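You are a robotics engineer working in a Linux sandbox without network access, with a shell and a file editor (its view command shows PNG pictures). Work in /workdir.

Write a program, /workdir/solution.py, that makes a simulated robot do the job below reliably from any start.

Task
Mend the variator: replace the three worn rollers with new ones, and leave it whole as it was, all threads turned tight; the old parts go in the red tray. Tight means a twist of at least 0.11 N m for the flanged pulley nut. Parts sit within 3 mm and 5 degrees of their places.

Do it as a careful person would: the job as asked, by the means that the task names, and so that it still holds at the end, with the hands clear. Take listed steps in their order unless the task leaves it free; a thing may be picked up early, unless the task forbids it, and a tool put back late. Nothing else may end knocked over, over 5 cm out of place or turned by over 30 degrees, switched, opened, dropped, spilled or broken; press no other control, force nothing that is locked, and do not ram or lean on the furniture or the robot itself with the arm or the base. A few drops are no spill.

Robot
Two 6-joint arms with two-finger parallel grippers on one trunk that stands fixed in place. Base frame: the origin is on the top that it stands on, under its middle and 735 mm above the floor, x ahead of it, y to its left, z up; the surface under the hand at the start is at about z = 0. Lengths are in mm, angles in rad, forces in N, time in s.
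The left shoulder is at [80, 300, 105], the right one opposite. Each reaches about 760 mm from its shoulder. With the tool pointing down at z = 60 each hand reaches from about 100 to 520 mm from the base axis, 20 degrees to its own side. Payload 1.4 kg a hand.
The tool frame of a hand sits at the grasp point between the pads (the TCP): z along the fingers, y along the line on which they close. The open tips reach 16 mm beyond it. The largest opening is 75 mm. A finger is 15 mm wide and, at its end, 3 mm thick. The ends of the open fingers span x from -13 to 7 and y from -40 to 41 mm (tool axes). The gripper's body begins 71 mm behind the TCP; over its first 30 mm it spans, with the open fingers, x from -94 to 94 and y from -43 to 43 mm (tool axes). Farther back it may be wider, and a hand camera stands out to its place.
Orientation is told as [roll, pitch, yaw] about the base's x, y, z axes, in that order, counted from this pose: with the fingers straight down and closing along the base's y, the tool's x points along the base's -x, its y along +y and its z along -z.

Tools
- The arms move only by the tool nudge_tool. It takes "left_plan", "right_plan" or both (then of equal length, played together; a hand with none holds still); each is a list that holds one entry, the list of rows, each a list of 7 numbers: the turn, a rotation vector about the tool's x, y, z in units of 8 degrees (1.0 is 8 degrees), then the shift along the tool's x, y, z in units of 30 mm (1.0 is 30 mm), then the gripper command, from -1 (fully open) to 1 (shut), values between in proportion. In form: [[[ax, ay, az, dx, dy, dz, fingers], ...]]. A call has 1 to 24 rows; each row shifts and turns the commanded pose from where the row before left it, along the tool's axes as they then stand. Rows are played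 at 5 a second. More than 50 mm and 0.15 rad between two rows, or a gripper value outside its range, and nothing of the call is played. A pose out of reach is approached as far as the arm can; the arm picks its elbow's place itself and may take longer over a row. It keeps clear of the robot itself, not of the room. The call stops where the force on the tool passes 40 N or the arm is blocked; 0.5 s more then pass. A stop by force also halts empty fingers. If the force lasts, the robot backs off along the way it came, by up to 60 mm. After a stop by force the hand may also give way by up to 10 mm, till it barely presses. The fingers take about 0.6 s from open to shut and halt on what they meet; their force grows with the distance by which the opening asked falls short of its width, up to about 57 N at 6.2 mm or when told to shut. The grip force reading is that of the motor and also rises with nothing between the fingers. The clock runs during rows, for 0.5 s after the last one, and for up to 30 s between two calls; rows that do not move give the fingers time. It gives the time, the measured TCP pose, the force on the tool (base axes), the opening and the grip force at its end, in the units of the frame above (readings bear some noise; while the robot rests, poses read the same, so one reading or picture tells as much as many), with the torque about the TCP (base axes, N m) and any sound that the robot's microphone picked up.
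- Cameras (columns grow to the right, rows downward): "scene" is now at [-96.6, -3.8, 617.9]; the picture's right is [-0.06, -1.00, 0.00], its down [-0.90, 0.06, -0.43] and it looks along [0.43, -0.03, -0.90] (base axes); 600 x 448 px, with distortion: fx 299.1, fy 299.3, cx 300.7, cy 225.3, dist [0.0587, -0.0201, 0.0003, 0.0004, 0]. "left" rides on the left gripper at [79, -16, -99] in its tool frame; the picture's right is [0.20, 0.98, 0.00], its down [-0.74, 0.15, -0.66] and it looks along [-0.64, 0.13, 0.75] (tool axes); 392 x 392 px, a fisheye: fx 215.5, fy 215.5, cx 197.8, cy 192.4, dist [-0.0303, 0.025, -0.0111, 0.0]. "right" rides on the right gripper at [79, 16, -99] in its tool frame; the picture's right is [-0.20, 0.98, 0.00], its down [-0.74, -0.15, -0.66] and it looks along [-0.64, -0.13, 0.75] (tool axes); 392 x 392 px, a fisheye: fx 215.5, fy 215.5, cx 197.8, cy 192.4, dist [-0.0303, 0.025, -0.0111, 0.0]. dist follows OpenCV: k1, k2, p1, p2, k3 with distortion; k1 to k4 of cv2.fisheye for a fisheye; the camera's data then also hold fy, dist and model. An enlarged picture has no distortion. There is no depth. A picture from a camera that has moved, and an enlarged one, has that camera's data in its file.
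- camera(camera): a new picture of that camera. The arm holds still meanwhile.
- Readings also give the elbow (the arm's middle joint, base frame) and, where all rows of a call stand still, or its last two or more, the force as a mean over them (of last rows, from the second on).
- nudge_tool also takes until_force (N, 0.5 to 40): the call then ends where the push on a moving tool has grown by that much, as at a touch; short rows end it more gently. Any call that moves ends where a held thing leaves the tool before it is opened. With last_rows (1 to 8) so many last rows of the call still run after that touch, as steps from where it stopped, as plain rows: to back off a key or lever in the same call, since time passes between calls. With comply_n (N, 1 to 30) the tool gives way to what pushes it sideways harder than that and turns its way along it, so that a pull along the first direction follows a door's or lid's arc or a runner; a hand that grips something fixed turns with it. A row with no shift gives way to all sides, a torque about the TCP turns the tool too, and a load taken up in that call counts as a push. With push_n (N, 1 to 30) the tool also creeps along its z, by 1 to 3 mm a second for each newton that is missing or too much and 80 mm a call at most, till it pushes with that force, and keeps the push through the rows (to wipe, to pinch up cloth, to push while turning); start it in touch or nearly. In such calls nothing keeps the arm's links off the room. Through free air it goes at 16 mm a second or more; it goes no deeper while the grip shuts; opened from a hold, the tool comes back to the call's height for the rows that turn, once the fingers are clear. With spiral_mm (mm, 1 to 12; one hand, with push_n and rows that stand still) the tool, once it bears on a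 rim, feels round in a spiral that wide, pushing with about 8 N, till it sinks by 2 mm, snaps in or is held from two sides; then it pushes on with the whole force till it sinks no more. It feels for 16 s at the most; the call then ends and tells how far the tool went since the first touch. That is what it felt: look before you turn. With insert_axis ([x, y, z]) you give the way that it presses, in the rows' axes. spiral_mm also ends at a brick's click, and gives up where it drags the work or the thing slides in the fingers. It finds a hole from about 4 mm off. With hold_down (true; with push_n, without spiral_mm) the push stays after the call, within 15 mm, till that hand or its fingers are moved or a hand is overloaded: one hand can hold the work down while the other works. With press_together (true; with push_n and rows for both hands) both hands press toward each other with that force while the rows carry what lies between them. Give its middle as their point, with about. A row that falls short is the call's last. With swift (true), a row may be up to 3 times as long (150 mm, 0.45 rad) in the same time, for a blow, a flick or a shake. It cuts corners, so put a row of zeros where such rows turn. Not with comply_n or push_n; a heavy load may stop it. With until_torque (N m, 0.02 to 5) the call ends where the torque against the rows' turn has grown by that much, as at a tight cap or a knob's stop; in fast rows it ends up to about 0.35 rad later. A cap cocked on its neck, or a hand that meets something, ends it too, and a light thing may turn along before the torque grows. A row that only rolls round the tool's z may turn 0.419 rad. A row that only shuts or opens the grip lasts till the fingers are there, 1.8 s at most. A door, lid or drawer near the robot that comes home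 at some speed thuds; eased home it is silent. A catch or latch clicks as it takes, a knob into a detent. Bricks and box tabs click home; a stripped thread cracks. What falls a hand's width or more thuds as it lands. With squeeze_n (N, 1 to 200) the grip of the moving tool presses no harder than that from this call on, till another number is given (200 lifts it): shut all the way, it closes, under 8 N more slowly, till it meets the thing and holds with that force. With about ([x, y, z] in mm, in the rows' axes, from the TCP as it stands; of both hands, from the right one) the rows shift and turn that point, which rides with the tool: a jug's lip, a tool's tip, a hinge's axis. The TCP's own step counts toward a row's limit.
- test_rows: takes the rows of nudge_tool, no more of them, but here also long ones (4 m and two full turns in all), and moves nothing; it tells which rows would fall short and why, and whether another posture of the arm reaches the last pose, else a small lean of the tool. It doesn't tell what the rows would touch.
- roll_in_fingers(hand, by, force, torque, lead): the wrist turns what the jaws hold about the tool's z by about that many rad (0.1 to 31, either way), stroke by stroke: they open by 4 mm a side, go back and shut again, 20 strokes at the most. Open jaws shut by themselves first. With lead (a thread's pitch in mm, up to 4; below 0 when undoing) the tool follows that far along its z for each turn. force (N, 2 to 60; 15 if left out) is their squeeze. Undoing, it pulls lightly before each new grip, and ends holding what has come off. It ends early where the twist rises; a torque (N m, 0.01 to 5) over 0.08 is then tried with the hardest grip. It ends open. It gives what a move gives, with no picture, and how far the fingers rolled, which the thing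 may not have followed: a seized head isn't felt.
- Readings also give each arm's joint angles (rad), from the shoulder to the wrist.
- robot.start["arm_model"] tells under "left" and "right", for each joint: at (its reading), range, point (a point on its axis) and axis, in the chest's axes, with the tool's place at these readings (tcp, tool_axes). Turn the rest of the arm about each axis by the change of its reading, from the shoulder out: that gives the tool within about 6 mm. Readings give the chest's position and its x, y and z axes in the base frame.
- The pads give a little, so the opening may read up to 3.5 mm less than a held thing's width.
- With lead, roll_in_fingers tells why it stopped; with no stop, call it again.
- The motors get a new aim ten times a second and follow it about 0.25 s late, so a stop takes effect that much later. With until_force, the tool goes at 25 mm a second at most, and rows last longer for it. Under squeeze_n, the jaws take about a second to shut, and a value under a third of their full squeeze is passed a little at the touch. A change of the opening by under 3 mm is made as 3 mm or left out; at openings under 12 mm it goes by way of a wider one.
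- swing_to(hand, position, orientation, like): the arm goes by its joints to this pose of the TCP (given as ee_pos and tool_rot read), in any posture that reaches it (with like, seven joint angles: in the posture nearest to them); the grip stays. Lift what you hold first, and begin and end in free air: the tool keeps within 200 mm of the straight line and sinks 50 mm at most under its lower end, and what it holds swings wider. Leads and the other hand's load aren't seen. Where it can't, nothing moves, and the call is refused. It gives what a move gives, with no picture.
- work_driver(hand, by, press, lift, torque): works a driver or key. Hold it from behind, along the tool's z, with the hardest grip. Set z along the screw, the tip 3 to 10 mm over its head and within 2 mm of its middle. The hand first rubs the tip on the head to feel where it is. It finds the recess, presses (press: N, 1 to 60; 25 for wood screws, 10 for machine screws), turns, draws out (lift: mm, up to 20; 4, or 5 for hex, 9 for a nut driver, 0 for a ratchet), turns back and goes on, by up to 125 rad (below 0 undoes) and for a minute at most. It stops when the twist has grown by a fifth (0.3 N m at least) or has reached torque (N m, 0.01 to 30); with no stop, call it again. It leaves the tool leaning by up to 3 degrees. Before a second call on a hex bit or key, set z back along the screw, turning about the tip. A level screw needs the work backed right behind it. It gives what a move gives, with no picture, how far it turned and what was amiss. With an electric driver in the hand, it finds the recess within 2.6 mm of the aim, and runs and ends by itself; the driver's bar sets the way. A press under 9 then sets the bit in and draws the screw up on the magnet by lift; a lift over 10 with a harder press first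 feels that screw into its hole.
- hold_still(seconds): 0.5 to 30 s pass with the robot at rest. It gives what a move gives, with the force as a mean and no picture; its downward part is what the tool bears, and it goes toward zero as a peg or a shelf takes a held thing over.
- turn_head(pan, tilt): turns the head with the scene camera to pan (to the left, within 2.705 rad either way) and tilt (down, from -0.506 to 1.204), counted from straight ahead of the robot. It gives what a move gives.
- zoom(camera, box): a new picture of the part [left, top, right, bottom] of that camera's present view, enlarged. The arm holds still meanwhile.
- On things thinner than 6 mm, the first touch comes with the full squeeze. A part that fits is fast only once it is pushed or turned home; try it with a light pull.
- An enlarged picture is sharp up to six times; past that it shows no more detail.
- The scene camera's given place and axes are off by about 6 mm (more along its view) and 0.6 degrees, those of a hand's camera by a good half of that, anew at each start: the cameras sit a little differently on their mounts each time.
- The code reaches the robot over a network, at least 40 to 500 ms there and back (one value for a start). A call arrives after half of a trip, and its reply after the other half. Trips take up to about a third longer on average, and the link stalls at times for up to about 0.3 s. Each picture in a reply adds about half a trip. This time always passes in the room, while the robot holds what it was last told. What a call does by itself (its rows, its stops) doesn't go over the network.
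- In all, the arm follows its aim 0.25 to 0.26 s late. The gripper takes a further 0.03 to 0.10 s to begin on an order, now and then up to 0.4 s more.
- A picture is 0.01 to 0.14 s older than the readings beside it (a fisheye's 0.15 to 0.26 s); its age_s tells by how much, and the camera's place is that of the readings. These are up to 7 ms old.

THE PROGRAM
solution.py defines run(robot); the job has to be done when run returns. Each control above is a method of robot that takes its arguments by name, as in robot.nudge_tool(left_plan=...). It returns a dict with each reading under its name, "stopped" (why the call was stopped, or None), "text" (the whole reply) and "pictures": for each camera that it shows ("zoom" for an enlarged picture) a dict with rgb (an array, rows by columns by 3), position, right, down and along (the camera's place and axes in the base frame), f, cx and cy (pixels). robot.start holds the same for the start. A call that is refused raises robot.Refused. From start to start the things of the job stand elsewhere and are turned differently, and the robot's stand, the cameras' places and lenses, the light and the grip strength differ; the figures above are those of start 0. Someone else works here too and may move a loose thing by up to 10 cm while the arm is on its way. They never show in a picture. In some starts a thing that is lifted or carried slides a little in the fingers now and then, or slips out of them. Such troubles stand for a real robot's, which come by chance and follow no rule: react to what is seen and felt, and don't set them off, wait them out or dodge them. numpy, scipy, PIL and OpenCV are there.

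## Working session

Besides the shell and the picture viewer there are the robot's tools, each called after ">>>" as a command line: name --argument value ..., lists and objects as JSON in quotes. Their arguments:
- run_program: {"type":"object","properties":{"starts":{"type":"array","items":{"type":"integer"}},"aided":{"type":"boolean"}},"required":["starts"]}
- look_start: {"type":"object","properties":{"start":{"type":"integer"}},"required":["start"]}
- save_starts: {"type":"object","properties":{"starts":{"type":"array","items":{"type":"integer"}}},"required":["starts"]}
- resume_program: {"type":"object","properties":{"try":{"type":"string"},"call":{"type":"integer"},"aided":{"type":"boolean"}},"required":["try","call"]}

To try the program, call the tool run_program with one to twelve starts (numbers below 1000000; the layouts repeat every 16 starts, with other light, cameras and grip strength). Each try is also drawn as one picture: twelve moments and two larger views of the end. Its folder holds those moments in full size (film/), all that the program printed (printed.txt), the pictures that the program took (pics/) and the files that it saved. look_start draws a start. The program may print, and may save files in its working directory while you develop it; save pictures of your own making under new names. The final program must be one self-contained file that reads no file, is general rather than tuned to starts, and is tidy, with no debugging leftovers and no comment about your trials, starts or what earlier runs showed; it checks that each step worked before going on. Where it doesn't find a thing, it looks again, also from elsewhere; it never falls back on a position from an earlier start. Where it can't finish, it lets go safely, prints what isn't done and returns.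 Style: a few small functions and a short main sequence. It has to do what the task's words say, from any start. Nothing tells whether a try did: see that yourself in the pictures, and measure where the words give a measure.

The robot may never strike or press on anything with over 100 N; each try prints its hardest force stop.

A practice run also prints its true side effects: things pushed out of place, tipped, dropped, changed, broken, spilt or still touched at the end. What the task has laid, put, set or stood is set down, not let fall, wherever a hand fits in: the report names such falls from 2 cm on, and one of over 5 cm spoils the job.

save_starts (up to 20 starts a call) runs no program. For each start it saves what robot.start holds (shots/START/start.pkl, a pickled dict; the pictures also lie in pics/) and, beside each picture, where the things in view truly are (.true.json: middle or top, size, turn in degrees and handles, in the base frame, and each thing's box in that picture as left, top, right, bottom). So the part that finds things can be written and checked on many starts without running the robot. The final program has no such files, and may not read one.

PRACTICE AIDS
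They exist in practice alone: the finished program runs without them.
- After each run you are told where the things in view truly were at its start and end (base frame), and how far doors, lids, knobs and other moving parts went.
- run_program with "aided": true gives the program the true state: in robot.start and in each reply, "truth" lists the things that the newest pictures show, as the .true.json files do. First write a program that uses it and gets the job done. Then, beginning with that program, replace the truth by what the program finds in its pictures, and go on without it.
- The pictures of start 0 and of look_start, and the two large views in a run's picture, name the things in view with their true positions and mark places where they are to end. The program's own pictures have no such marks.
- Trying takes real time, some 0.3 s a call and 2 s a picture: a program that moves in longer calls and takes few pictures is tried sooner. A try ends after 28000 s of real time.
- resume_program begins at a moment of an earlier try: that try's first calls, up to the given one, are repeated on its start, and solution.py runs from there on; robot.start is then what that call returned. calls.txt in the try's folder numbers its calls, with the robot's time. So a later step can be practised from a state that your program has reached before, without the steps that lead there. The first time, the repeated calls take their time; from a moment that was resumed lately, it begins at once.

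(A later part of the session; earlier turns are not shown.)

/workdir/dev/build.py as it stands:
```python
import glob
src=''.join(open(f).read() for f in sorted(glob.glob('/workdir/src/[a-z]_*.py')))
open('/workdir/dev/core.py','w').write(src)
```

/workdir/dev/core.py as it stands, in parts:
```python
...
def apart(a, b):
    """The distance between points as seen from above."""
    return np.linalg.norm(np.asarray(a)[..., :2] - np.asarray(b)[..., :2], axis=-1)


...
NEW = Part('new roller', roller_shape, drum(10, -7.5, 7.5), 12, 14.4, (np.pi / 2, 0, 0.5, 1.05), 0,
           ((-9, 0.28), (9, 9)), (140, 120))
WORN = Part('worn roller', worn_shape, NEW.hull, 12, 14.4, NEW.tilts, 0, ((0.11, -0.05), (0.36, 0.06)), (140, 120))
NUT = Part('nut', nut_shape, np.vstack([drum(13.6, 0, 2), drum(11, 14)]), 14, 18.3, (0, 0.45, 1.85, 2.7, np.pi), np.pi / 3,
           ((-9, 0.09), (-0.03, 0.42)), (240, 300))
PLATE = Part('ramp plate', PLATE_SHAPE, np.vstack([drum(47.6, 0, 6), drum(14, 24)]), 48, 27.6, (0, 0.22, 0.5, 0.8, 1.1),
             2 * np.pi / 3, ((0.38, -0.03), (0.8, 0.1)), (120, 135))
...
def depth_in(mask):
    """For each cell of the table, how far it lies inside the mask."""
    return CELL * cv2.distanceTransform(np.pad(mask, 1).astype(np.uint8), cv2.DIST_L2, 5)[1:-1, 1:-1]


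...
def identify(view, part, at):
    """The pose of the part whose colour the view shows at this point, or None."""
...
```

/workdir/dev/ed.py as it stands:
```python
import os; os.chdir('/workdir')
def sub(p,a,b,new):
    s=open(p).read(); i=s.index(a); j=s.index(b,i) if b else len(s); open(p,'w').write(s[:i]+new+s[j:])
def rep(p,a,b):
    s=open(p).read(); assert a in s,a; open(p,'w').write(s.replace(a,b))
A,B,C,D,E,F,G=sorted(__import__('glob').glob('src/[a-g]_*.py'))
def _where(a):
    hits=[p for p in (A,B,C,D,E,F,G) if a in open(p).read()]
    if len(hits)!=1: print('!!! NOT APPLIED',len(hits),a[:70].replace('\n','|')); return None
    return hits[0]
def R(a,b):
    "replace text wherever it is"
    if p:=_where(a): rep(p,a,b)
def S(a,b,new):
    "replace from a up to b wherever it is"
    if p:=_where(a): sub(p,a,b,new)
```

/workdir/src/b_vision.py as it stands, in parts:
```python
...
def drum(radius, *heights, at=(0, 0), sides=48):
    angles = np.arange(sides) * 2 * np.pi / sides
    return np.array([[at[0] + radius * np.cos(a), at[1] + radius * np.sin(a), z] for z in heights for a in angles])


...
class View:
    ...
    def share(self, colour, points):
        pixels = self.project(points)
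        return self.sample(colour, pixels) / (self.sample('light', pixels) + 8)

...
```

View /workdir/pics/a.png

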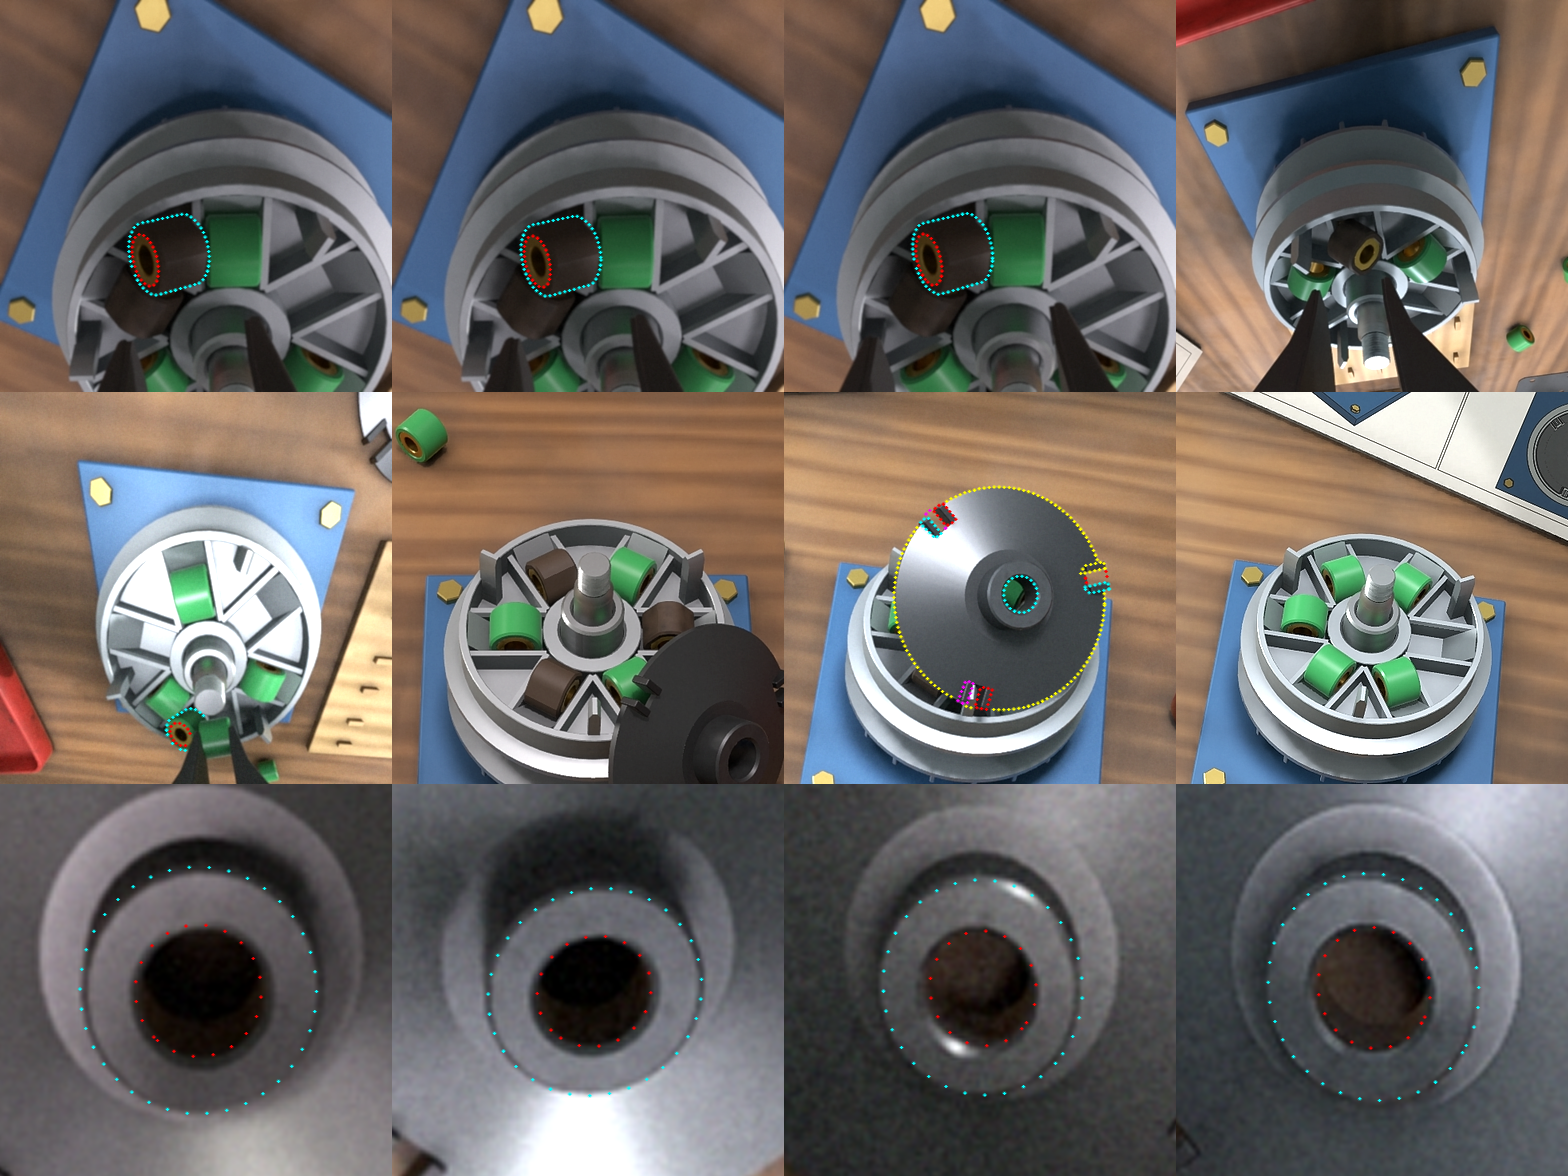

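```bash
cd /workdir && cat > /tmp/e4.py <<'EOF'
import sys; sys.path.insert(0,'/workdir/dev')
from ed import *
R("(depth_in(view.share('red', points) < 0.6) > 9)","(depth_in(tint[..., 1] > -0.2) > 9)")
R("(drum(7.5, 22.8), 'light', 0)","(drum(7.9, 23.3), 'light', 0)")
EOF
python3 /tmp/e4.py && python3 dev/build.py && cd dev && python3 t38.py 2>&1 | cut -c1-200 | grep -A2 start14
cat > t41.py <<'EOF'
# regression: redo all recorded identify calls with the present code
from t38 import *
import sys
PN={p.name:p for p in (NEW,WORN,NUT,PLATE)}
R=collections.defaultdict(list)
for run in sorted(sum([glob.glob('/workdir/runs/'+p+'*') for p in sys.argv[1:]],[])):
    run=run.split('/')[-1]; V=vws(run); txt=open(f'/workdir/runs/{run}/dbg.txt').read(); done=[]
    for m in re.finditer(r'identify (.*?) #(\d+) at \[(.*?)\] (None|-> \[(.*?)\] z \[(.*?)\])',txt):
        part=PN[m[1]]; at=np.array(m[3].split(),float)
        if any(p is part and apart(a,at)<4 for p,a in done): continue
        done.append((part,at)); T=identify(V[int(m[2])],part,at)
        old=None if m[4]=='None' else (np.array(m[5].split(),float),np.array(m[6].split(),float))
        if (old is None)!=(T is None): print(run,m[1],m[2],at,'old',old,'new',None if T is None else (T[:3,3].round(1),T[:3,2]))
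        elif old is not None:
            d=np.linalg.norm(T[:3,3]-old[0]); a=np.degrees(np.arccos(min(1,abs(T[:3,2]@old[1])/np.linalg.norm(old[1])))); R[m[1]].append((d,a))
            if d>4 or a>10: print(run,m[1],m[2],'old',old,'new',T[:3,3].round(1),T[:3,2])
for k,v in R.items(): print(k,len(v),np.median(v,0),np.max(v,0))
EOF
(python3 t41.py 021 > /tmp/o1 2>&1 &  python3 t41.py 022 023 > /tmp/o2 2>&1; wait); cat /tmp/o1 /tmp/o2 | cut -c1-200 | head -50
```

```text
023_start14 head spots [[224.0, -98.0, 78.0]]
    [[228.0, -107.0, 78.0]] (array([ 226.4, -101.2,   73.4]), array([-0.63, -0.01,  0.78])) 0.6s
      grips [('l', 19.3, 28, [8.0, -6.0, -89.0])] 6.8s
021_start11 worn roller 214 old (array([154.5,  10.4,  11.6]), array([-0.96,  0.29,  0.02])) new [154.    9.4  15.5] [ 0.96 -0.29 -0.  ]
nut 8 [0.06 0.25] [0.1  0.32]
ramp plate 7 [0.25 0.74] [0.74 1.95]
new roller 17 [0.07 0.28] [0.19 0.69]
worn roller 1 [4.07 0.92] [4.07 0.92]bash:  6125 Killed                     python3 t41.py 022 023 > /tmp/o2 2>&1
```

```bash
cd /workdir/dev && for r in 022 023_start1 023_start2; do python3 t41.py $r 2>&1 | cut -c1-200 | head -20; done; grep -h "identify worn.*->\|spot worn" /workdir/runs/023_start{13,16,22}/dbg.txt | cut -c1-150
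```

```text
022_start5 ramp plate 349 [ 120. -132.   12.] old None new (array([ 99.6, -74.5,   1.9]), array([-0.  , -0.01,  1.  ]))
nut 7 [0.05 0.22] [0.07 0.28]
ramp plate 10 [0.38 1.53] [1.   2.82]
new roller 19 [0.07 0.31] [1.91 1.95]
023_start16 worn roller 192 old (array([281.2, -79.1,  17.7]), array([ 0.5 , -0.87,  0.02])) new [282.9 -77.8  12. ] [-0.5   0.87 -0.  ]
023_start19 nut 127 old (array([248.5,  67.8,  98. ]), array([ 0.12, -0.13, -0.98])) new [247.5  68.5  98.2] [ 0.54 -0.39 -0.75]
023_start19 nut 170 old (array([228.1, 110.6,  15.1]), array([ 0.19,  0.09, -0.98])) new [229.4 108.9   6.6] [0.   0.4  0.92]
nut 6 [0.04 0.33] [ 8.76 31.34]
ramp plate 4 [0.29 0.65] [0.49 0.76]
worn roller 2 [4.16 1.1 ] [6.14 1.11]
new roller 11 [0.05 0.25] [0.66 4.21]
023_start22 worn roller 172 old (array([ 285.8, -122.5,   20. ]), array([ 0.46, -0.89, -0.06])) new [ 287.5 -122.    15.5] [-0.44  0.9   0.01]
023_start24 worn roller 173 [ 239. -153.   85.] old None new (array([ 248.2, -152.1,   79.8]), array([ 0.37, -0.75,  0.55]))
nut 3 [0.04 0.24] [0.06 0.35]
ramp plate 2 [0.85 2.78] [1.49 2.84]
worn roller 1 [4.86 3.28] [4.86 3.28]
new roller 2 [0.05 0.29] [0.06 0.31]
    identify worn roller #231 at [372. -60.  12.] -> [369.1 -62.   13.1] z [0.16 0.99 0.  ]
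    spot worn roller #235 met 0.76 at [366.9 -60.1  15.5] z [ 0.17  0.99 -0.  ] yaw 170.4 shift [-2.2  1.9  2.5 -0.5  0.  -0.5]
    spot worn roller #238 met 0.81 at [366.5 -58.8  14.6] z [ 0.17  0.99 -0.01] yaw 170.2 shift [-0.4  1.4 -0.9 -0.3  0.  -0.1]
    spot worn roller #242 met 0.97 at [365.7 -58.1  43.6] z [ 0.17  0.98 -0.01] yaw 170.0 shift [-0.2  0.9 -1.  -0.3 -0.3 -0.2]
    identify worn roller #192 at [284. -76.  12.] -> [281.2 -79.1  17.7] z [ 0.5  -0.87  0.02]
    spot worn roller #196 met 0.64 at [279.3 -78.3  16.4] z [ 0.49 -0.87 -0.  ] yaw 29.6 shift [-2.   0.8 -1.2  1.2  0.7 -0.3]
    spot worn roller #198 met 0.64 at [278.1 -76.7  14.6] z [ 0.5  -0.87 -0.01] yaw 30.0 shift [-1.2  1.6 -1.8  0.5  0.1  0.4]
    spot worn roller #202 met 0.87 at [280.4 -76.6  39.8] z [ 0.5  -0.86 -0.  ] yaw 30.2 shift [ 2.6  1.4 -5.6  0.3  0.2  0.5]
    identify worn roller #172 at [ 290. -118.   12.] -> [ 285.8 -122.5   20. ] z [ 0.46 -0.89 -0.06]
    spot worn roller #176 met 0.69 at [ 285.8 -122.3   17.3] z [ 0.44 -0.9  -0.01] yaw 25.9 shift [-0.1  0.3 -2.6 -2.7 -0.8 -1.4]
    spot worn roller #178 met 0.68 at [ 285.9 -121.9   15.7] z [ 0.43 -0.9   0.02] yaw 25.3 shift [ 0.2  0.4 -1.6 -1.6 -0.5 -0.6]
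    spot worn roller #182 met 0.97 at [ 286.1 -120.9   45.6] z [ 0.42 -0.91 -0.01] yaw 25.0 shift [ 0.2  1.  -1.2  0.9  0.1  0. ]
```

```bash
cd /workdir && ls && wc -l src/*.py dev/core.py && cat dev/dv.py | head -200
```

```text
dev
pics
runs
shots
solution.py
src
start0
   105 src/a_geom.py
   270 src/b_vision.py
   291 src/c_hand.py
   183 src/d_scene.py
   213 src/e_carry.py
   308 src/f_job.py
    38 src/g_main.py
  1408 dev/core.py
  2816 total
"""dev helpers on top of core"""
from core import *
import pickle
np.set_printoptions(precision=2,suppress=True,linewidth=200)
def logs(run): return pickle.load(open(f'/workdir/runs/{run}/log.pkl','rb'))
def readpose(r,side): return pose(r[side+'_ee_pos'],Rotation.from_euler('xyz',r[side+'_tool_rot']).as_matrix()@DOWN)
def zooms(run):
    last=None
    for i,(n,kw,r) in enumerate(logs(run)):
        if 'left_ee_pos' in r: last=r
        if n=='zoom': yield i,kw,r['pictures']['zoom'],last
def overlay(rgb,v,items,sc=2,gain=1.):
    im=cv2.resize(np.clip(rgb*float(gain),0,255).astype(np.uint8),None,fx=sc,fy=sc,interpolation=cv2.INTER_CUBIC)
    k=0
    for shape,T in items:
        for P,n,c,s in v.outline(shape,T):
            col=[(255,0,0),(0,255,255),(255,255,0),(255,0,255)][k%4]; k+=1
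            for u in (v.project(P)+.5)*sc-.5: cv2.circle(im,(int(round(u[0]*4)),int(round(u[1]*4))),4,col,-1,cv2.LINE_AA,2)
    return im
def tile(ims,cols,out='/workdir/pics/a.png'):
    h=max(i.shape[0] for i in ims);w=max(i.shape[1] for i in ims)
    W=np.zeros((h*((len(ims)+cols-1)//cols),w*min(cols,len(ims)),3),np.uint8)
    for k,i in enumerate(ims):
        if i.ndim==2: i=np.dstack([i]*3)
        W[k//cols*h:k//cols*h+i.shape[0],k%cols*w:k%cols*w+i.shape[1]]=i
    cv2.imwrite(out,W[...,::-1])
def six(s): return np.r_[s[:3],np.degrees(s[3:])]
class Rec:
    def __init__(s,robot): s._r=robot; s.start=robot.start; s.Refused=robot.Refused; s.log=[('start',{},robot.start)]
    def __getattr__(s,n):
        f=getattr(s._r,n)
        def g(**kw):
            r=f(**kw); s.log.append((n,kw,r)); return r
        return g
    def save(s): pickle.dump(s.log,open('log.pkl','wb'))
LOG=[]
def say(*a):
    if not LOG: LOG.append(open('dbg.txt','w'))
    print(*a,file=LOG[0],flush=True)
def show(h,tag='',ref=None):
    r=h.reply; T=h.pose; tip=place(T,[0,0,TIP])-(0 if ref is None else ref[:3,3])
    say(tag,'t',r['time'],'tip',tip,'rpy',np.degrees(Rotation.from_matrix(T[:3,:3]@DOWN).as_euler('xyz')),'F',h.tell('ft_force'),'T',h.tell('ft_torque'),'w',h.opening,h.tell('grip_force'),'q4,6',h.joints[[3,5]],r['stopped'] or '')
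def truth(r,name): return [t for t in r['truth'] if name in t['name']]
def extra(r):
    return [l for l in r['text'].split('\n') if not l.startswith(('left_','right_','chest','head pan','time','left joints','right joints','truth'))]
class Resume(Rec):
    """answers the first n calls from an earlier log, then goes live"""
    def __init__(s,robot,run,n):
        s._r=robot; s.Refused=getattr(robot,'Refused',ValueError); s.old=logs(run); s.start=s.old[0][2]; s.log=[s.old[0]]; s.n=n
    def __getattr__(s,n):
        def g(**kw):
            i=len(s.log)
            if i<=s.n:
                m,k,r=s.old[i]; assert m==n,(i,m,n); kw=k
            else: r=getattr(s._r,n)(**kw)
            s.log.append((n,kw,r)); return r
        return g
def views(run):
    out={}
    for v in pickle.load(open(f'/workdir/runs/{run}/views.pkl','rb')):
        w=View(dict(rgb=v.rgb,f=v.f,cx=v.middle[0],cy=v.middle[1]),v.camera,v.covers); w.rgb=v.rgb; out[v.call]=w
    return out
def rect(v,T,half,z=0,res=0.15,gain=1.,ticks=10):
    """picture laid on the plane z of frame T; x up, y left"""
    n=int(2*half/res); a=half-np.arange(n)*res
    X,Y=np.meshgrid(a,a,indexing='ij'); u=v.project(place(T,np.dstack([X,Y,X*0+z]))).astype(np.float32)
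    im=np.clip(cv2.remap(v.rgb,u[...,0],u[...,1],cv2.INTER_CUBIC)*float(gain),0,255).astype(np.uint8)
    if ticks:
        for x in np.arange(-(half//ticks)*ticks,half,ticks):
            for y in np.arange(-(half//ticks)*ticks,half,ticks): cv2.circle(im,(int(round((half-y)/res)),int(round((half-x)/res))),1,(255,0,0) if x and y else (0,255,255),-1)
    return im
class Shot:
    """a saved start as a robot whose zooms are cut from the one scene picture"""
    def __init__(s,k):
        import json,glob
        s.start=pickle.load(open(f'/workdir/shots/{k}/start.pkl','rb')); s.Refused=ValueError
        tr=json.load(open(glob.glob(f'/workdir/shots/{k}/pics/*scene.true.json')[0])); s.truth=tr if isinstance(tr,list) else tr['things']
    def camera(s,camera): return s.start
    def zoom(s,camera,box):
        p=s.start['pictures'][camera]; K=np.array([[p['f'],0,p['cx']],[0,p['fy'],p['cy']],[0,0,1]]); z=600/(box[2]-box[0])
        N=np.array([[p['f']*z,0,(p['cx']-box[0]+.5)*z-.5],[0,p['f']*z,(p['cy']-box[1]+.5)*z-.5],[0,0,1]])
        m=cv2.initUndistortRectifyMap(K,np.array(p['dist'],float),None,N,(600,448),cv2.CV_32FC1)
        return dict(pictures=dict(zoom=dict(p,rgb=cv2.remap(p['rgb'],*m,cv2.INTER_CUBIC),f=N[0,0],cx=N[0,2],cy=N[1,2])))
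import core,traceback,time as _time
VIEWS=[]
def trace(robot):
    """logs what the hands do; keeps all views"""
    H=core.Hand
    def wrapm(cls,name,after):
        old=getattr(cls,name)
        def f(s,*a,**k):
            try: r=old(s,*a,**k)
            except core.Mishap as e: say('   !!',name,e); raise
            after(s,r,a,k); return r
        setattr(cls,name,f)
    n=lambda: len(robot.log)-1
    def state(h):
        T=h.pose; return f"#{n()} t{h.reply['time']:.0f} {h.side[0]} tip{place(T,[0,0,TIP]).round(1)} rpy{np.degrees(Rotation.from_matrix(T[:3,:3]@DOWN).as_euler('xyz')).round(1)} F{h.tell('ft_force').round(0)} Tz{h.tell('ft_torque')[2]} w{h.opening} {h.reply['stopped'] or ''}"
    c0=H.call
    def call(s,name,**k):
        try: return c0(s,name,**k)
        finally:
            snd=[l for l in s.reply['text'].split('\n') if 'sound' in l.lower() or 'heard' in l.lower()]
            say('     ',state(s),len(list(k.values())[0][0]) if name=='nudge_tool' else name,{a:b for a,b in k.items() if 'plan' not in a} or '',snd or '')
    H.call=call
    wrapm(H,'go',lambda s,r,a,k: say('    go',k or '',a[1:] or '','miss',six(s.miss)))
    f0=core.View.find; MET=[0]
    def find(s,*a,**k):
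        r=f0(s,*a,**k); MET[0]=r[2]; return r
    core.View.find=find
    wrapm(H,'spot',lambda s,r,a,k: say(f'    spot {a[0].name} #{n()} met {MET[0]:.2f}',*(['None'] if r is None else ['at',r[:3,3].round(1),'z',r[:3,2],'yaw %.1f'%np.degrees(heading(r[:3,0])),'shift',six(step_to(a[1][0],r)).round(1)])))
    wrapm(H,'measure_held',lambda s,r,a,k: say('    held',s.held[:3,3],'z',s.held[:3,2]))
    wrapm(core.Bench,'spots',lambda s,r,a,k: say(f'    spots {a[0].name} #{n()}',[p.round().astype(int).tolist() for p in r]))
    i1=core.identify
    def identify(view,part,at):
        r=i1(view,part,at); say(f'    identify {part.name} #{view.call} at',at.round(),*(['None'] if r is None else ['->',r[:3,3].round(1),'z',r[:3,2]])); return r
    core.identify=identify
    s0=H.sight
    def sight(s,*a,**k):
        b=s.pose; r=s0(s,*a,**k); say(f'    sight #{n()} met {MET[0]:.2f} jump',six(step_to(b@pose([0,0,TIP]),s.pose@pose([0,0,TIP])))); return r
    H.sight=sight
    wrapm(H,'lower',lambda s,r,a,k: say('    lower',r,'miss',six(s.miss)))
    wrapm(H,'take',lambda s,r,a,k:0)
    i0=core.View.__init__
    def init(s,picture,camera,covers=()):
        i0(s,picture,camera,covers); s.rgb=picture['rgb']; s.call=n(); VIEWS.append(s); [v.__dict__.pop('colours',0) for v in VIEWS[:-5]]
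    core.View.__init__=init
    import types; S0=list(core.STEPS)
    for name,f in list(vars(core).items()):
        if isinstance(f,types.FunctionType) and (f.__code__.co_varnames[:1]==('bench',) or name in('comes_off','resists')) and name not in('nut_grip','channel_grip','persist','holds','fit_for_work','open_channels','found','likely_places','visit','resting_places'):
            def g(*a,_f=f,_n=name,**k):
                say(f'> {_n}',*[x.name for x in a if isinstance(x,core.Part)],f'#{n()}')
                try: r=_f(*a,**k)
                except Exception as e:
                    if _n in [f.__name__ for f,_ in S0]+['free_hands']: say('!!!',_n,repr(e),'' if isinstance(e,core.Mishap) else traceback.format_exc())
                    raise
                if _n=='read_channels': say('  =',r,'posts',np.degrees(a[0].posts).round(1),'wood',a[0].wood)
                elif _n=='grips': say('  =',len(r),[(h.side[0],w,np.degrees(Rotation.from_matrix(G[:3,:3]@DOWN).as_euler('xyz')).round().tolist()) for h,G,w in r[:3]])
                elif isinstance(r,np.ndarray) and r.shape==(4,4): say(f'  {_n} =',r[:3,3],'z',r[:3,2],'yaw %.1f'%np.degrees(heading(r[:3,0])))
                elif isinstance(r,(bool,np.bool_)): say(f'  {_n} = {r}')
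                return r
            setattr(core,name,g)
    core.STEPS[:]=[(getattr(core,f.__name__),w) for f,w in core.STEPS]
def slim(r):
    r=dict(r); r.pop('text',0) if 0 else 0; return r
def finish(robot):
    robot.save(); say('cpu',_time.process_time())
    import shutil; shutil.copy(core.__file__,'core.py')
    for v in VIEWS: v.__dict__.pop('colours',0)
    pickle.dump(VIEWS,open('views.pkl','wb'))
def dev_run(robot,go=None,resume=None):
    robot=Resume(robot,*resume) if resume else Rec(robot); trace(robot)
    try: (go or core.run)(robot)
    except Exception: say(traceback.format_exc()); print(traceback.format_exc()[-600:])
    finally: finish(robot)
def vws(run):
    out={}
    for v in pickle.load(open(f'/workdir/runs/{run}/views.pkl','rb')):
        w=View(dict(rgb=v.rgb,f=v.f,cx=v.middle[0],cy=v.middle[1]),v.camera,v.covers); w.rgb=v.rgb; out[v.call]=w
    return out
def label(im,t):
    im=np.ascontiguousarray(im); cv2.putText(im,str(t),(4,16),cv2.FONT_HERSHEY_SIMPLEX,.55,(255,255,0),1,cv2.LINE_AA); return im
```

```bash
cd /workdir && cat dev/devsol.py dev/dropsol.py dev/build.py dev/ed.py | head -150
```

```text
import sys; sys.path.insert(0,'/workdir/dev')
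import dv
def run(robot):
    dv.dev_run(robot)
import sys; sys.path.insert(0,'/workdir/dev')
import dv, core, numpy as np
def run(robot):
    rng=np.random.default_rng(int(abs(robot.start['left_ee_pos'][0]*1000+robot.start['right_ee_pos'][1]*37+robot.start['left_ee_pos'][2]*771))+SEED)
    # which carrying travel of each part drops it
    when={'nut':rng.choice([0,2]),'ramp plate':rng.choice([0,2]),'worn roller':rng.choice([0,2,4]),'new roller':rng.choice([0,1,2])}
    when={k:v for k,v in when.items() if k in PARTS}
    count={}
    t0=core.Hand.travel
    def travel(s,T):
        if s.part:
            n=count[s.part.name]=count.get(s.part.name,-1)+1
            if n==when.get(s.part.name):
                way=core.stepped(s.route(s.pose,T),10,0.05); k=max(1,int(rng.uniform(0.02,0.98)*len(way)))
                s.follow(way[:k+1][::3]+[way[k]],33)
                dv.say('DROP',s.part.name,(s.pose@s.held)[:3,3].round())
                load=s.load; s.load=0; s.grip=1-2*(load+8)/75; s.play([core.pose()]); s.load=load; s.grip=1.; s.play([core.pose()]); s.play([core.pose()])
        return t0(s,T)
    core.Hand.travel=travel
    dv.dev_run(robot)
SEED=0
PARTS=('nut','ramp plate','worn roller','new roller')
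import glob
src=''.join(open(f).read() for f in sorted(glob.glob('/workdir/src/[a-z]_*.py')))
open('/workdir/dev/core.py','w').write(src)
import os; os.chdir('/workdir')
def sub(p,a,b,new):
    s=open(p).read(); i=s.index(a); j=s.index(b,i) if b else len(s); open(p,'w').write(s[:i]+new+s[j:])
def rep(p,a,b):
    s=open(p).read(); assert a in s,a; open(p,'w').write(s.replace(a,b))
A,B,C,D,E,F,G=sorted(__import__('glob').glob('src/[a-g]_*.py'))
def _where(a):
    hits=[p for p in (A,B,C,D,E,F,G) if a in open(p).read()]
    if len(hits)!=1: print('!!! NOT APPLIED',len(hits),a[:70].replace('\n','|')); return None
    return hits[0]
def R(a,b):
    "replace text wherever it is"
    if p:=_where(a): rep(p,a,b)
def S(a,b,new):
    "replace from a up to b wherever it is"
    if p:=_where(a): sub(p,a,b,new)
```

```bash
cd /workdir && cat src/a_geom.py src/b_vision.py
```

```text
"""Mends a scooter variator: nut and ramp plate off, worn rollers out, new ones in, plate and nut back on.

Lengths are in mm and angles in rad; poses are 4 x 4 matrices. The arms' readings are some millimetres and degrees
off, so each hand keeps an estimate of its error, which it renews whenever its camera sees the variator.
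"""
import itertools
from contextlib import suppress
from dataclasses import dataclass
from functools import cache

import cv2
import numpy as np
from scipy.ndimage import map_coordinates
from scipy.spatial.transform import Rotation

UP = np.array([0., 0., 1.])
DOWN = np.diag([-1., 1., -1.])
TIP = 16.


class Mishap(Exception):
    """A try has failed; the step may look again and start anew."""


class Trouble(Exception):
    """A step has failed for good."""


# ---------------------------------------------------------------- poses

def turn(vector):
    return cv2.Rodrigues(np.asarray(vector, float))[0]


def pose(position=(0, 0, 0), rotation=np.eye(3)):
    T = np.eye(4)
    T[:3, :3], T[:3, 3] = rotation, position
    return T


def upright(position, yaw=0.):
    return pose(position, turn(yaw * UP))


def hand_pose(point, yaw, pitch=0., lean=0., short=0.):
    """The tool's pose with the fingertips this short of a point; pitch is about the line on which they close."""
    return pose(point, turn(yaw * UP) @ turn([0, pitch, 0]) @ DOWN @ turn([lean, 0, 0])) @ pose([0, 0, -TIP - short])


def place(T, points):
    return np.asarray(points, float) @ T[:3, :3].T + T[:3, 3]


def moved(T, step):
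    """T shifted by step[:3] and turned on the spot by step[3:], both in the base's axes."""
    step = np.r_[step, np.zeros(6 - len(step))]
    return pose(T[:3, 3] + step[:3], turn(step[3:]) @ T[:3, :3])


def step_to(A, B):
    return np.r_[B[:3, 3] - A[:3, 3], Rotation.from_matrix(B[:3, :3] @ A[:3, :3].T).as_rotvec()]


def stepped(poses, pace, swing):
    """The poses, with so many between them that no step is longer than pace or turns by more than swing."""
    way = [poses[0]]
    for A, B in itertools.pairwise(poses):
        whole = step_to(A, B)
        count = int(max(np.linalg.norm(whole[:3]) / pace, np.linalg.norm(whole[3:]) / swing)) + 1
        way += [moved(A, whole * (k + 1) / count) for k in range(count)]
    return way


def carried(offset):
    """The matrix that takes a small step of a body at one point to its step at another point, offset from it."""
    M = np.eye(6)
    M[:3, 3:] = np.cross(np.eye(3), offset).T
    return M


def wrap(angle, period=2 * np.pi):
    return (angle + period / 2) % period - period / 2


def heading(vector):
    return np.arctan2(vector[1], vector[0])


def apart(a, b):
    """The distance between points as seen from above."""
    return np.linalg.norm(np.asarray(a)[..., :2] - np.asarray(b)[..., :2], axis=-1)


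def flat(angle):
    return np.array([np.cos(angle), np.sin(angle), 0.])


def spread(*sigmas):
    return np.diag(np.square(sigmas))


def grid(*ranges):
    return np.array(list(itertools.product(*ranges)), float)


# ---------------------------------------------------------------- shapes
# A shape is a list of convex parts, each covering those before it: (corners, colour, sign). The sign tells whether
# the part shows more (1) or less (-1) of the colour than what lies around it, or either (0); a part without a colour
# only covers. A shape may also be a function that gives such a list for the place from which it is seen.

def drum(radius, *heights, at=(0, 0), sides=48):
    angles = np.arange(sides) * 2 * np.pi / sides
    return np.array([[at[0] + radius * np.cos(a), at[1] + radius * np.sin(a), z] for z in heights for a in angles])


# A finger's cross-sections in the tool's frame: z, least x, most x, thickness.
FINGER = np.array([(16, -5.1, 4.5, 3), (15.5, -5.5, 6.3, 3), (-9, -25.3, 7.5, 6.5), (-29, -44, 9, 15),
                   (-41, -62, 10, 20), (-52, -98, 11, 25), (-68, -98, 11, 26)])


def fingers(opening):
    """The corners of the two fingers' convex pieces in the tool's frame, beginning with their ends."""
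    return [np.array([(x, side * (opening / 2 + y), z) for z, *xs, thick in FINGER[a:b] for x in xs for y in (0.15, thick)])
            for a, b in ((0, 3), (2, 5), (4, 7)) for side in (-1, 1)]


@cache
def hand_points(opening, above=0):
    """Points all over the fingers from this far above their tips, the gripper's body and its camera."""
    cuts = [[np.interp(-z, -FINGER[:, 0], column) for column in FINGER.T] for z in np.arange(TIP - above, -68, -3)]
    points = [grid(np.linspace(low, high, int(high - low) // 5 + 2), side * (opening / 2 + np.array([0, thick / 2, thick])), [z])
              for z, low, high, thick in cuts for side in (-1, 1)]
    body = grid(np.linspace(-94, 15, 12), np.linspace(-43, 43, 9), (-68, -100))
    return np.vstack([*points, body, grid(np.linspace(64, 100, 6), np.linspace(-32, 32, 9), (-86, -118))])


def around(count, parts):
    """The parts, repeated evenly round the z axis."""
    return [(place(upright((0, 0, 0), k * 2 * np.pi / count), corners), colour, sign)
            for corners, colour, sign in parts for k in range(count)]


def roller_shape(eye):
    """A new roller about its middle, with its axis along z."""
    body = np.vstack([drum(9.97, -6.6, 6.6, sides=32), drum(9.2, -7.4, 7.4, sides=32)])
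    return [(body, 'green', 1)] + [(drum(6.9, np.sign(eye[2]) * 7.5, sides=24), 'green', -1)] * int(abs(eye[2]) > 25)


def worn_shape(eye):
    body, *core = roller_shape(eye)
    return [(body[0] * [0.96, 0.96, 1], 'blue', 0)] + [(corners, 'warm', 1) for corners, _, _ in core]


def nut_shape(eye):
    """The nut, standing on its flange."""
    flange, hexagon = (drum(13.6, 0.3, 1.7), 'brass', 1), (drum(10.97, 2, 14, sides=6), 'light', 0)
    if eye[2] < 0:
        return [hexagon, flange, (drum(6.2, 0), 'light', 0)]
    return [flange, hexagon, (drum(10.97, 14, sides=6), 'light', 0), (drum(6.2, 14), 'light', 0)]


CHANNEL_R, CHANNEL_Z, PLATE_Z, NUT_Z, SHAFT_Z, PITCH = 29.5, 70., 77., 101., 114., 1.25
THREAD_Z = 109.  # the nut's foot where its thread takes
NUT_GRIP, HUB_GRIP = 6.5, 14.5  # the fingertips' height above the foot of the nut and of the plate
SPARE = 14.  # by how much the fingers open wider than a part
TIGHT = 0.3  # N m as read: the 0.11 that is asked, with room for the wrist's friction
LYING = pose(rotation=turn([np.pi / 2, 0, 0]))
VARIATOR = [(grid((-70, 70), (-70, 70), (0, 8)), 'blue', 1),
            *[(drum(5.3, 10, 12.4, at=at, sides=12), 'blue', -1) for at in grid((-59, 59), (-59, 59))],
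            (drum(57.5, 32), None, 0), (drum(57.5, 57.3), 'light', 1), (drum(50.85, 73.25), 'light', 1),
            (drum(47.7, 79.4), None, 0), (drum(14, 90, 115), None, 0)]
SHAFT = [(drum(11, 70, 88), None, 0), (drum(7, 88, SHAFT_Z), None, 0)]
WALLS = [(place(upright((0, 0, 0), np.pi / 6), grid((20, 45), (8.7 * side, 10.9 * side), [69.5])), 'light', 0)
         for side in (-1, 1)]
RIBS = [*around(6, WALLS), *SHAFT]
POSTS = [*around(3, [(grid((40, 48), (-1.75, 1.75), (74, 87)), 'light', 0)]), *SHAFT]
GUIDE = np.vstack([grid((39, 47.7), [3], (0, 6.2)), grid((39, 47.7), [6], [6.2]), [(39, 6, 5), (47.7, 6, 2.4)]])
PLATE_SHAPE = [(drum(47.6, 0.3, 2.4), 'steel', 1), (drum(14, 12, 24), None, 0), (drum(7.9, 23.3), 'light', 0),
               *around(3, [(grid((39, 49), (-3.1, 3.1), [4]), 'steel', -1)]),
               *around(3, [(GUIDE * [1, side, 1], 'light', 0) for side in (-1, 1)])]


@dataclass(eq=False)
class Part:
    """A thing that is carried. Its own z axis is the one that it is round about."""
    name: str
    shape: object
    hull: np.ndarray  # points that enclose it
    radius: float
    width: float  # what the fingers read when they hold it for the work
    tilts: tuple  # how its axis may lean when it lies loose, beginning with the way that it should
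    period: float  # the turn about its axis after which it looks the same; 0 if it is round
    tint: tuple  # the least and the most blue and green that it shows, beyond the table's
    aside: tuple  # about where it is laid down for a while, on the left hand's side


NEW = Part('new roller', roller_shape, drum(10, -7.5, 7.5), 12, 14.4, (np.pi / 2, 0, 0.5, 1.05), 0,
           ((-9, 0.28), (9, 9)), (140, 120))
WORN = Part('worn roller', worn_shape, NEW.hull, 12, 14.4, NEW.tilts, 0, ((0.11, -0.05), (0.36, 0.06)), (140, 120))
NUT = Part('nut', nut_shape, np.vstack([drum(13.6, 0, 2), drum(11, 14)]), 14, 18.3, (0, 0.45, 1.85, 2.7, np.pi), np.pi / 3,
           ((-9, 0.09), (-0.03, 0.42)), (240, 300))
PLATE = Part('ramp plate', PLATE_SHAPE, np.vstack([drum(47.6, 0, 6), drum(14, 24)]), 48, 27.6, (0, 0.22, 0.5, 0.8, 1.1),
             2 * np.pi / 3, ((0.38, -0.03), (0.8, 0.1)), (120, 135))


def squared(held):
    """A part's pose in the hand, once the pads have centred it and turned it square to them."""
    across = np.sign(held[1, 2]) * UP if abs(held[1, 2]) > 0.7 else flat(heading(held[1, :3]))
    return pose(held[:3, 3] * [1, 0, 1], turn(np.cross(held[:3, :3] @ across, [0, 1, 0])) @ held[:3, :3])


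def turns_of(part, T):
    """The part's pose T, turned in small steps about its own axis."""
    return [T @ upright((0, 0, 0), angle) for angle in np.arange(-0.5, 0.5, 0.1 if part is NUT else 0.04) * part.period]


# ---------------------------------------------------------------- pictures

def signed(sign, values):
    return sign * values if sign else np.abs(values)


class View:
    """An enlarged picture, the pose of its camera, and the parts that hide things in it."""

    def __init__(self, picture, camera, covers=()):
        self.camera, self.covers = camera, list(covers)
        self.f, self.middle = picture['f'], np.array([picture['cx'], picture['cy']])
        r, g, b = cv2.GaussianBlur(picture['rgb'].astype(np.float32), (0, 0), 0.7).transpose(2, 0, 1)
        self.colours = dict(light=(r + g + b) / 3, blue=b - r, green=g - (r + b) / 2, red=r - (g + b) / 2,
                            warm=r, steel=b - 1.6 * r, brass=390 * (g - b) / (r + g + b + 60))
        self.size = np.array(r.shape[::-1])

    def project(self, points):
        seen = (points - self.camera[:3, 3]) @ self.camera[:3, :3]
        return self.f * seen[..., :2] / np.maximum(seen[..., 2:], 1) + self.middle

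    def point_at(self, pixel, height):
        ray = self.camera[:3, :3] @ np.r_[(np.asarray(pixel) - self.middle) / self.f, 1]
        return self.camera[:3, 3] + ray * (height - self.camera[2, 3]) / min(ray[2], -0.01)

    def sample(self, colour, pixels):
        return map_coordinates(self.colours[colour], [pixels[..., 1], pixels[..., 0]], order=1, mode='nearest')

    def share(self, colour, points):
        pixels = self.project(points)
        return self.sample(colour, pixels) / (self.sample('light', pixels) + 8)

    def tones(self, points):
        """The shares of blue and green and the logarithm of the light on a grid of points."""
        light = np.log(self.sample('light', self.project(points)) + 8)
        return cv2.GaussianBlur(np.dstack([self.share('blue', points), self.share('green', points), light]), (0, 0), 0.8)

    def shows(self, points, covers=()):
        """Which of the points are in the picture and not behind a cover."""
        hidden = np.zeros(self.size[::-1], np.uint8)
        for cover in [*self.covers, *covers]:
            cv2.fillConvexPoly(hidden, self.hull(cover)[1].round().astype(np.int32), 1)
        pixels, ahead = self.project(points), (points - self.camera[:3, 3]) @ self.camera[:3, 2] > 1
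        return ahead & self.holds(pixels) & (map_coordinates(hidden, [pixels[..., 1], pixels[..., 0]], order=0) == 0)

    def holds(self, pixels, margin=3):
        return ((pixels >= margin) & (pixels < self.size - 1 - margin)).all(-1)

    def hull(self, corners):
        pixels = self.project(corners).clip(-2e4, 2e4)
        order = cv2.convexHull(pixels.astype(np.float32), returnPoints=False)[:, 0]
        return corners[order], pixels[order]

    def outline(self, shape, T, spacing=5):
        """The shape's visible edges: for each part its points, their outward pixel normals, colour and sign."""
        hidden, edges = np.zeros(self.size[::-1], np.uint8), []
        shape = shape(place(np.linalg.inv(T), self.camera[:3, 3])) if callable(shape) else shape
        parts = [(place(T, corners), colour, sign) for corners, colour, sign in shape]
        for corners, colour, sign in reversed(parts + [(cover, None, 0) for cover in self.covers]):
            ends, pixels = self.hull(corners)
            if colour:
                sides = np.roll(pixels, -1, 0) - pixels
                run = np.r_[0, np.cumsum(np.linalg.norm(sides, axis=1))]
                at = np.interp(np.arange(0.5, run[-1], max(spacing, run[-1] / 400)), run, np.arange(len(run)))
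                k = at.astype(int)
                points = ends[k] + (at - k)[:, None] * (np.roll(ends, -1, 0) - ends)[k]
                normals = sides[k][:, ::-1] * [1, -1] / np.diff(run)[k, None]
                u = self.project(points)
                free = self.holds(u)
                free[free] = hidden[tuple(u[free].round().astype(int).T[::-1])] == 0
                edges.append((points[free], normals[free], colour, sign))
            cv2.fillConvexPoly(hidden, pixels.round().astype(np.int32), 1)
            cv2.polylines(hidden, [pixels.round().astype(np.int32)], True, 1, 4)
        return edges

    def contrast(self, colour, pixels, normals, gap):
        inner, outer = pixels - gap * normals, pixels + gap * normals
        level = (self.sample('light', inner) + self.sample('light', outer)) / 2 + 15
        return (self.sample(colour, inner) - self.sample(colour, outer)) / level

    def scores(self, shape, T, steps=np.zeros((1, 6)), gap=2.):
        """How well the shape's edges show, from -1 to 1, with T moved by each of the small steps."""
        marks = []
        for points, normals, colour, sign in self.outline(shape, T, 3 + gap):
            shifted = points + steps[:, None, :3] + np.cross(steps[:, None, 3:], points - T[:3, 3])
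            marks.append(np.tanh(3 * signed(sign, self.contrast(colour, self.project(shifted), normals, gap))))
        marks = np.concatenate(marks, 1)
        return marks.sum(1) / max(marks.shape[1], 10)

    def find(self, shape, guesses, doubt, tries=4):
        """Seeks the shape around the guesses, as far as their covariance allows. Gives what fit gives."""
        steps = np.random.default_rng(0).multivariate_normal(np.zeros(6), 2 * doubt, 300 + 2000 // len(guesses))
        steps[0] = 0
        middle = guesses[0][:3, 3]
        gap = np.clip(0.3 * self.project(middle + steps[:, :3]).std(0).max(), 2, 14)
        marks = np.array([self.scores(shape, T, steps, gap) for T in guesses])
        reaches = [reach for reach in (18, 12, 8, 5) if reach < 2 * gap] + [3, 3, 2, 2]
        fits = [self.fit(shape, guesses[k], doubt, moved(guesses[k], steps[j]), reaches)
                for k, j in zip(*np.unravel_index(np.argsort(-marks, None)[:tries], marks.shape))]
        return max(fits, key=lambda fit: fit[2])

    def match(self, shape, T, reach):
        """Seeks each edge point of the shape within reach pixels: points, normals, pixels found, how many sought."""
        offsets = np.arange(-reach - 0.5, reach + 0.6, 0.5)
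        found, sought = [], 0
        for points, normals, colour, sign in self.outline(shape, T):
            line = self.project(points)[:, None] + offsets[:, None] * normals[:, None]
            rise = signed(sign, self.sample(colour, line - 0.5 * normals[:, None])
                          - self.sample(colour, line + 0.5 * normals[:, None]))
            k = np.argmax(rise * np.exp(-0.5 * (offsets / reach) ** 2), 1).clip(1, len(offsets) - 2)
            i = np.arange(len(k))
            before, peak, after = rise[i, k - 1], rise[i, k], rise[i, k + 1]
            fine = 0.25 * np.clip((before - after) / np.minimum(before - 2 * peak + after, -1e-6), -2, 2)
            pixels = line[i, k] + fine[:, None] * normals
            good = signed(sign, self.contrast(colour, pixels, normals, 1.5)) > 0.07
            good &= peak >= 0.9 * np.maximum(before, after)
            found.append((points[good], normals[good], pixels[good]))
            sought += len(points)
        return *map(np.concatenate, zip(*found)), sought

    def fit(self, shape, guess, doubt, start=None, reaches=(8, 5, 3, 2, 2)):
        """Lays the shape onto its edges, given a guess with its covariance: pose, covariance, share of edges met."""
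        T, prior = guess if start is None else start, np.linalg.inv(doubt)
        tiny = np.array([0.05] * 3 + [5e-4] * 3)
        for reach in reaches:
            points, normals, pixels, sought = self.match(shape, T, reach)
            own = place(np.linalg.inv(T), points)

            def misses(T):
                return ((self.project(place(T, own)) - pixels) * normals).sum(1)

            for _ in range(4):
                miss = misses(T)
                slope = np.array([misses(moved(T, step)) - miss for step in np.diag(tiny)]).T / tiny
                weight = 1 / (1 + (miss / max(0.4, reach / 5)) ** 2) / max(0.7, reach / 3) ** 2
                firmness = slope.T * weight @ slope + prior
                T = moved(T, np.linalg.solve(firmness, prior @ step_to(T, guess) - slope.T * weight @ miss))
        return T, np.linalg.inv(firmness), np.sum(np.abs(misses(T)) < 0.8 + self.f / 2000) / max(sought, 20)


def lens_pose(picture):
    axes = np.array([picture['right'], picture['down'], picture['along']], float).T
    return pose(picture['position'], Rotation.from_matrix(axes).as_matrix())


def enlarge(robot, name, camera, points):
    """An enlarged picture of the part of a camera's view that holds the points."""
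    lens = robot.start['pictures'][name]
    seen = place(np.linalg.inv(camera), points)
    off = np.linalg.norm(seen[:, :2], axis=1, keepdims=True) + 1e-9
    angle = np.arctan2(off, seen[:, 2:])
    radius = angle if lens.get('model') == 'fisheye' else np.tan(np.minimum(angle, 1.3))
    size = np.array(lens['rgb'].shape[1::-1])
    pixels = (lens['f'] * radius * seen[:, :2] / off + [lens['cx'], lens['cy']]).clip(0, size)
    extent = size * np.clip(max(np.ptp(pixels, axis=0) / size), 1 / 6, 1)
    corner = ((pixels.min(0) + pixels.max(0) - extent) / 2).clip(0, size - extent)
    return robot.zoom(camera=name, box=[int(v) for v in (*corner, *(corner + extent))])['pictures']['zoom']
```

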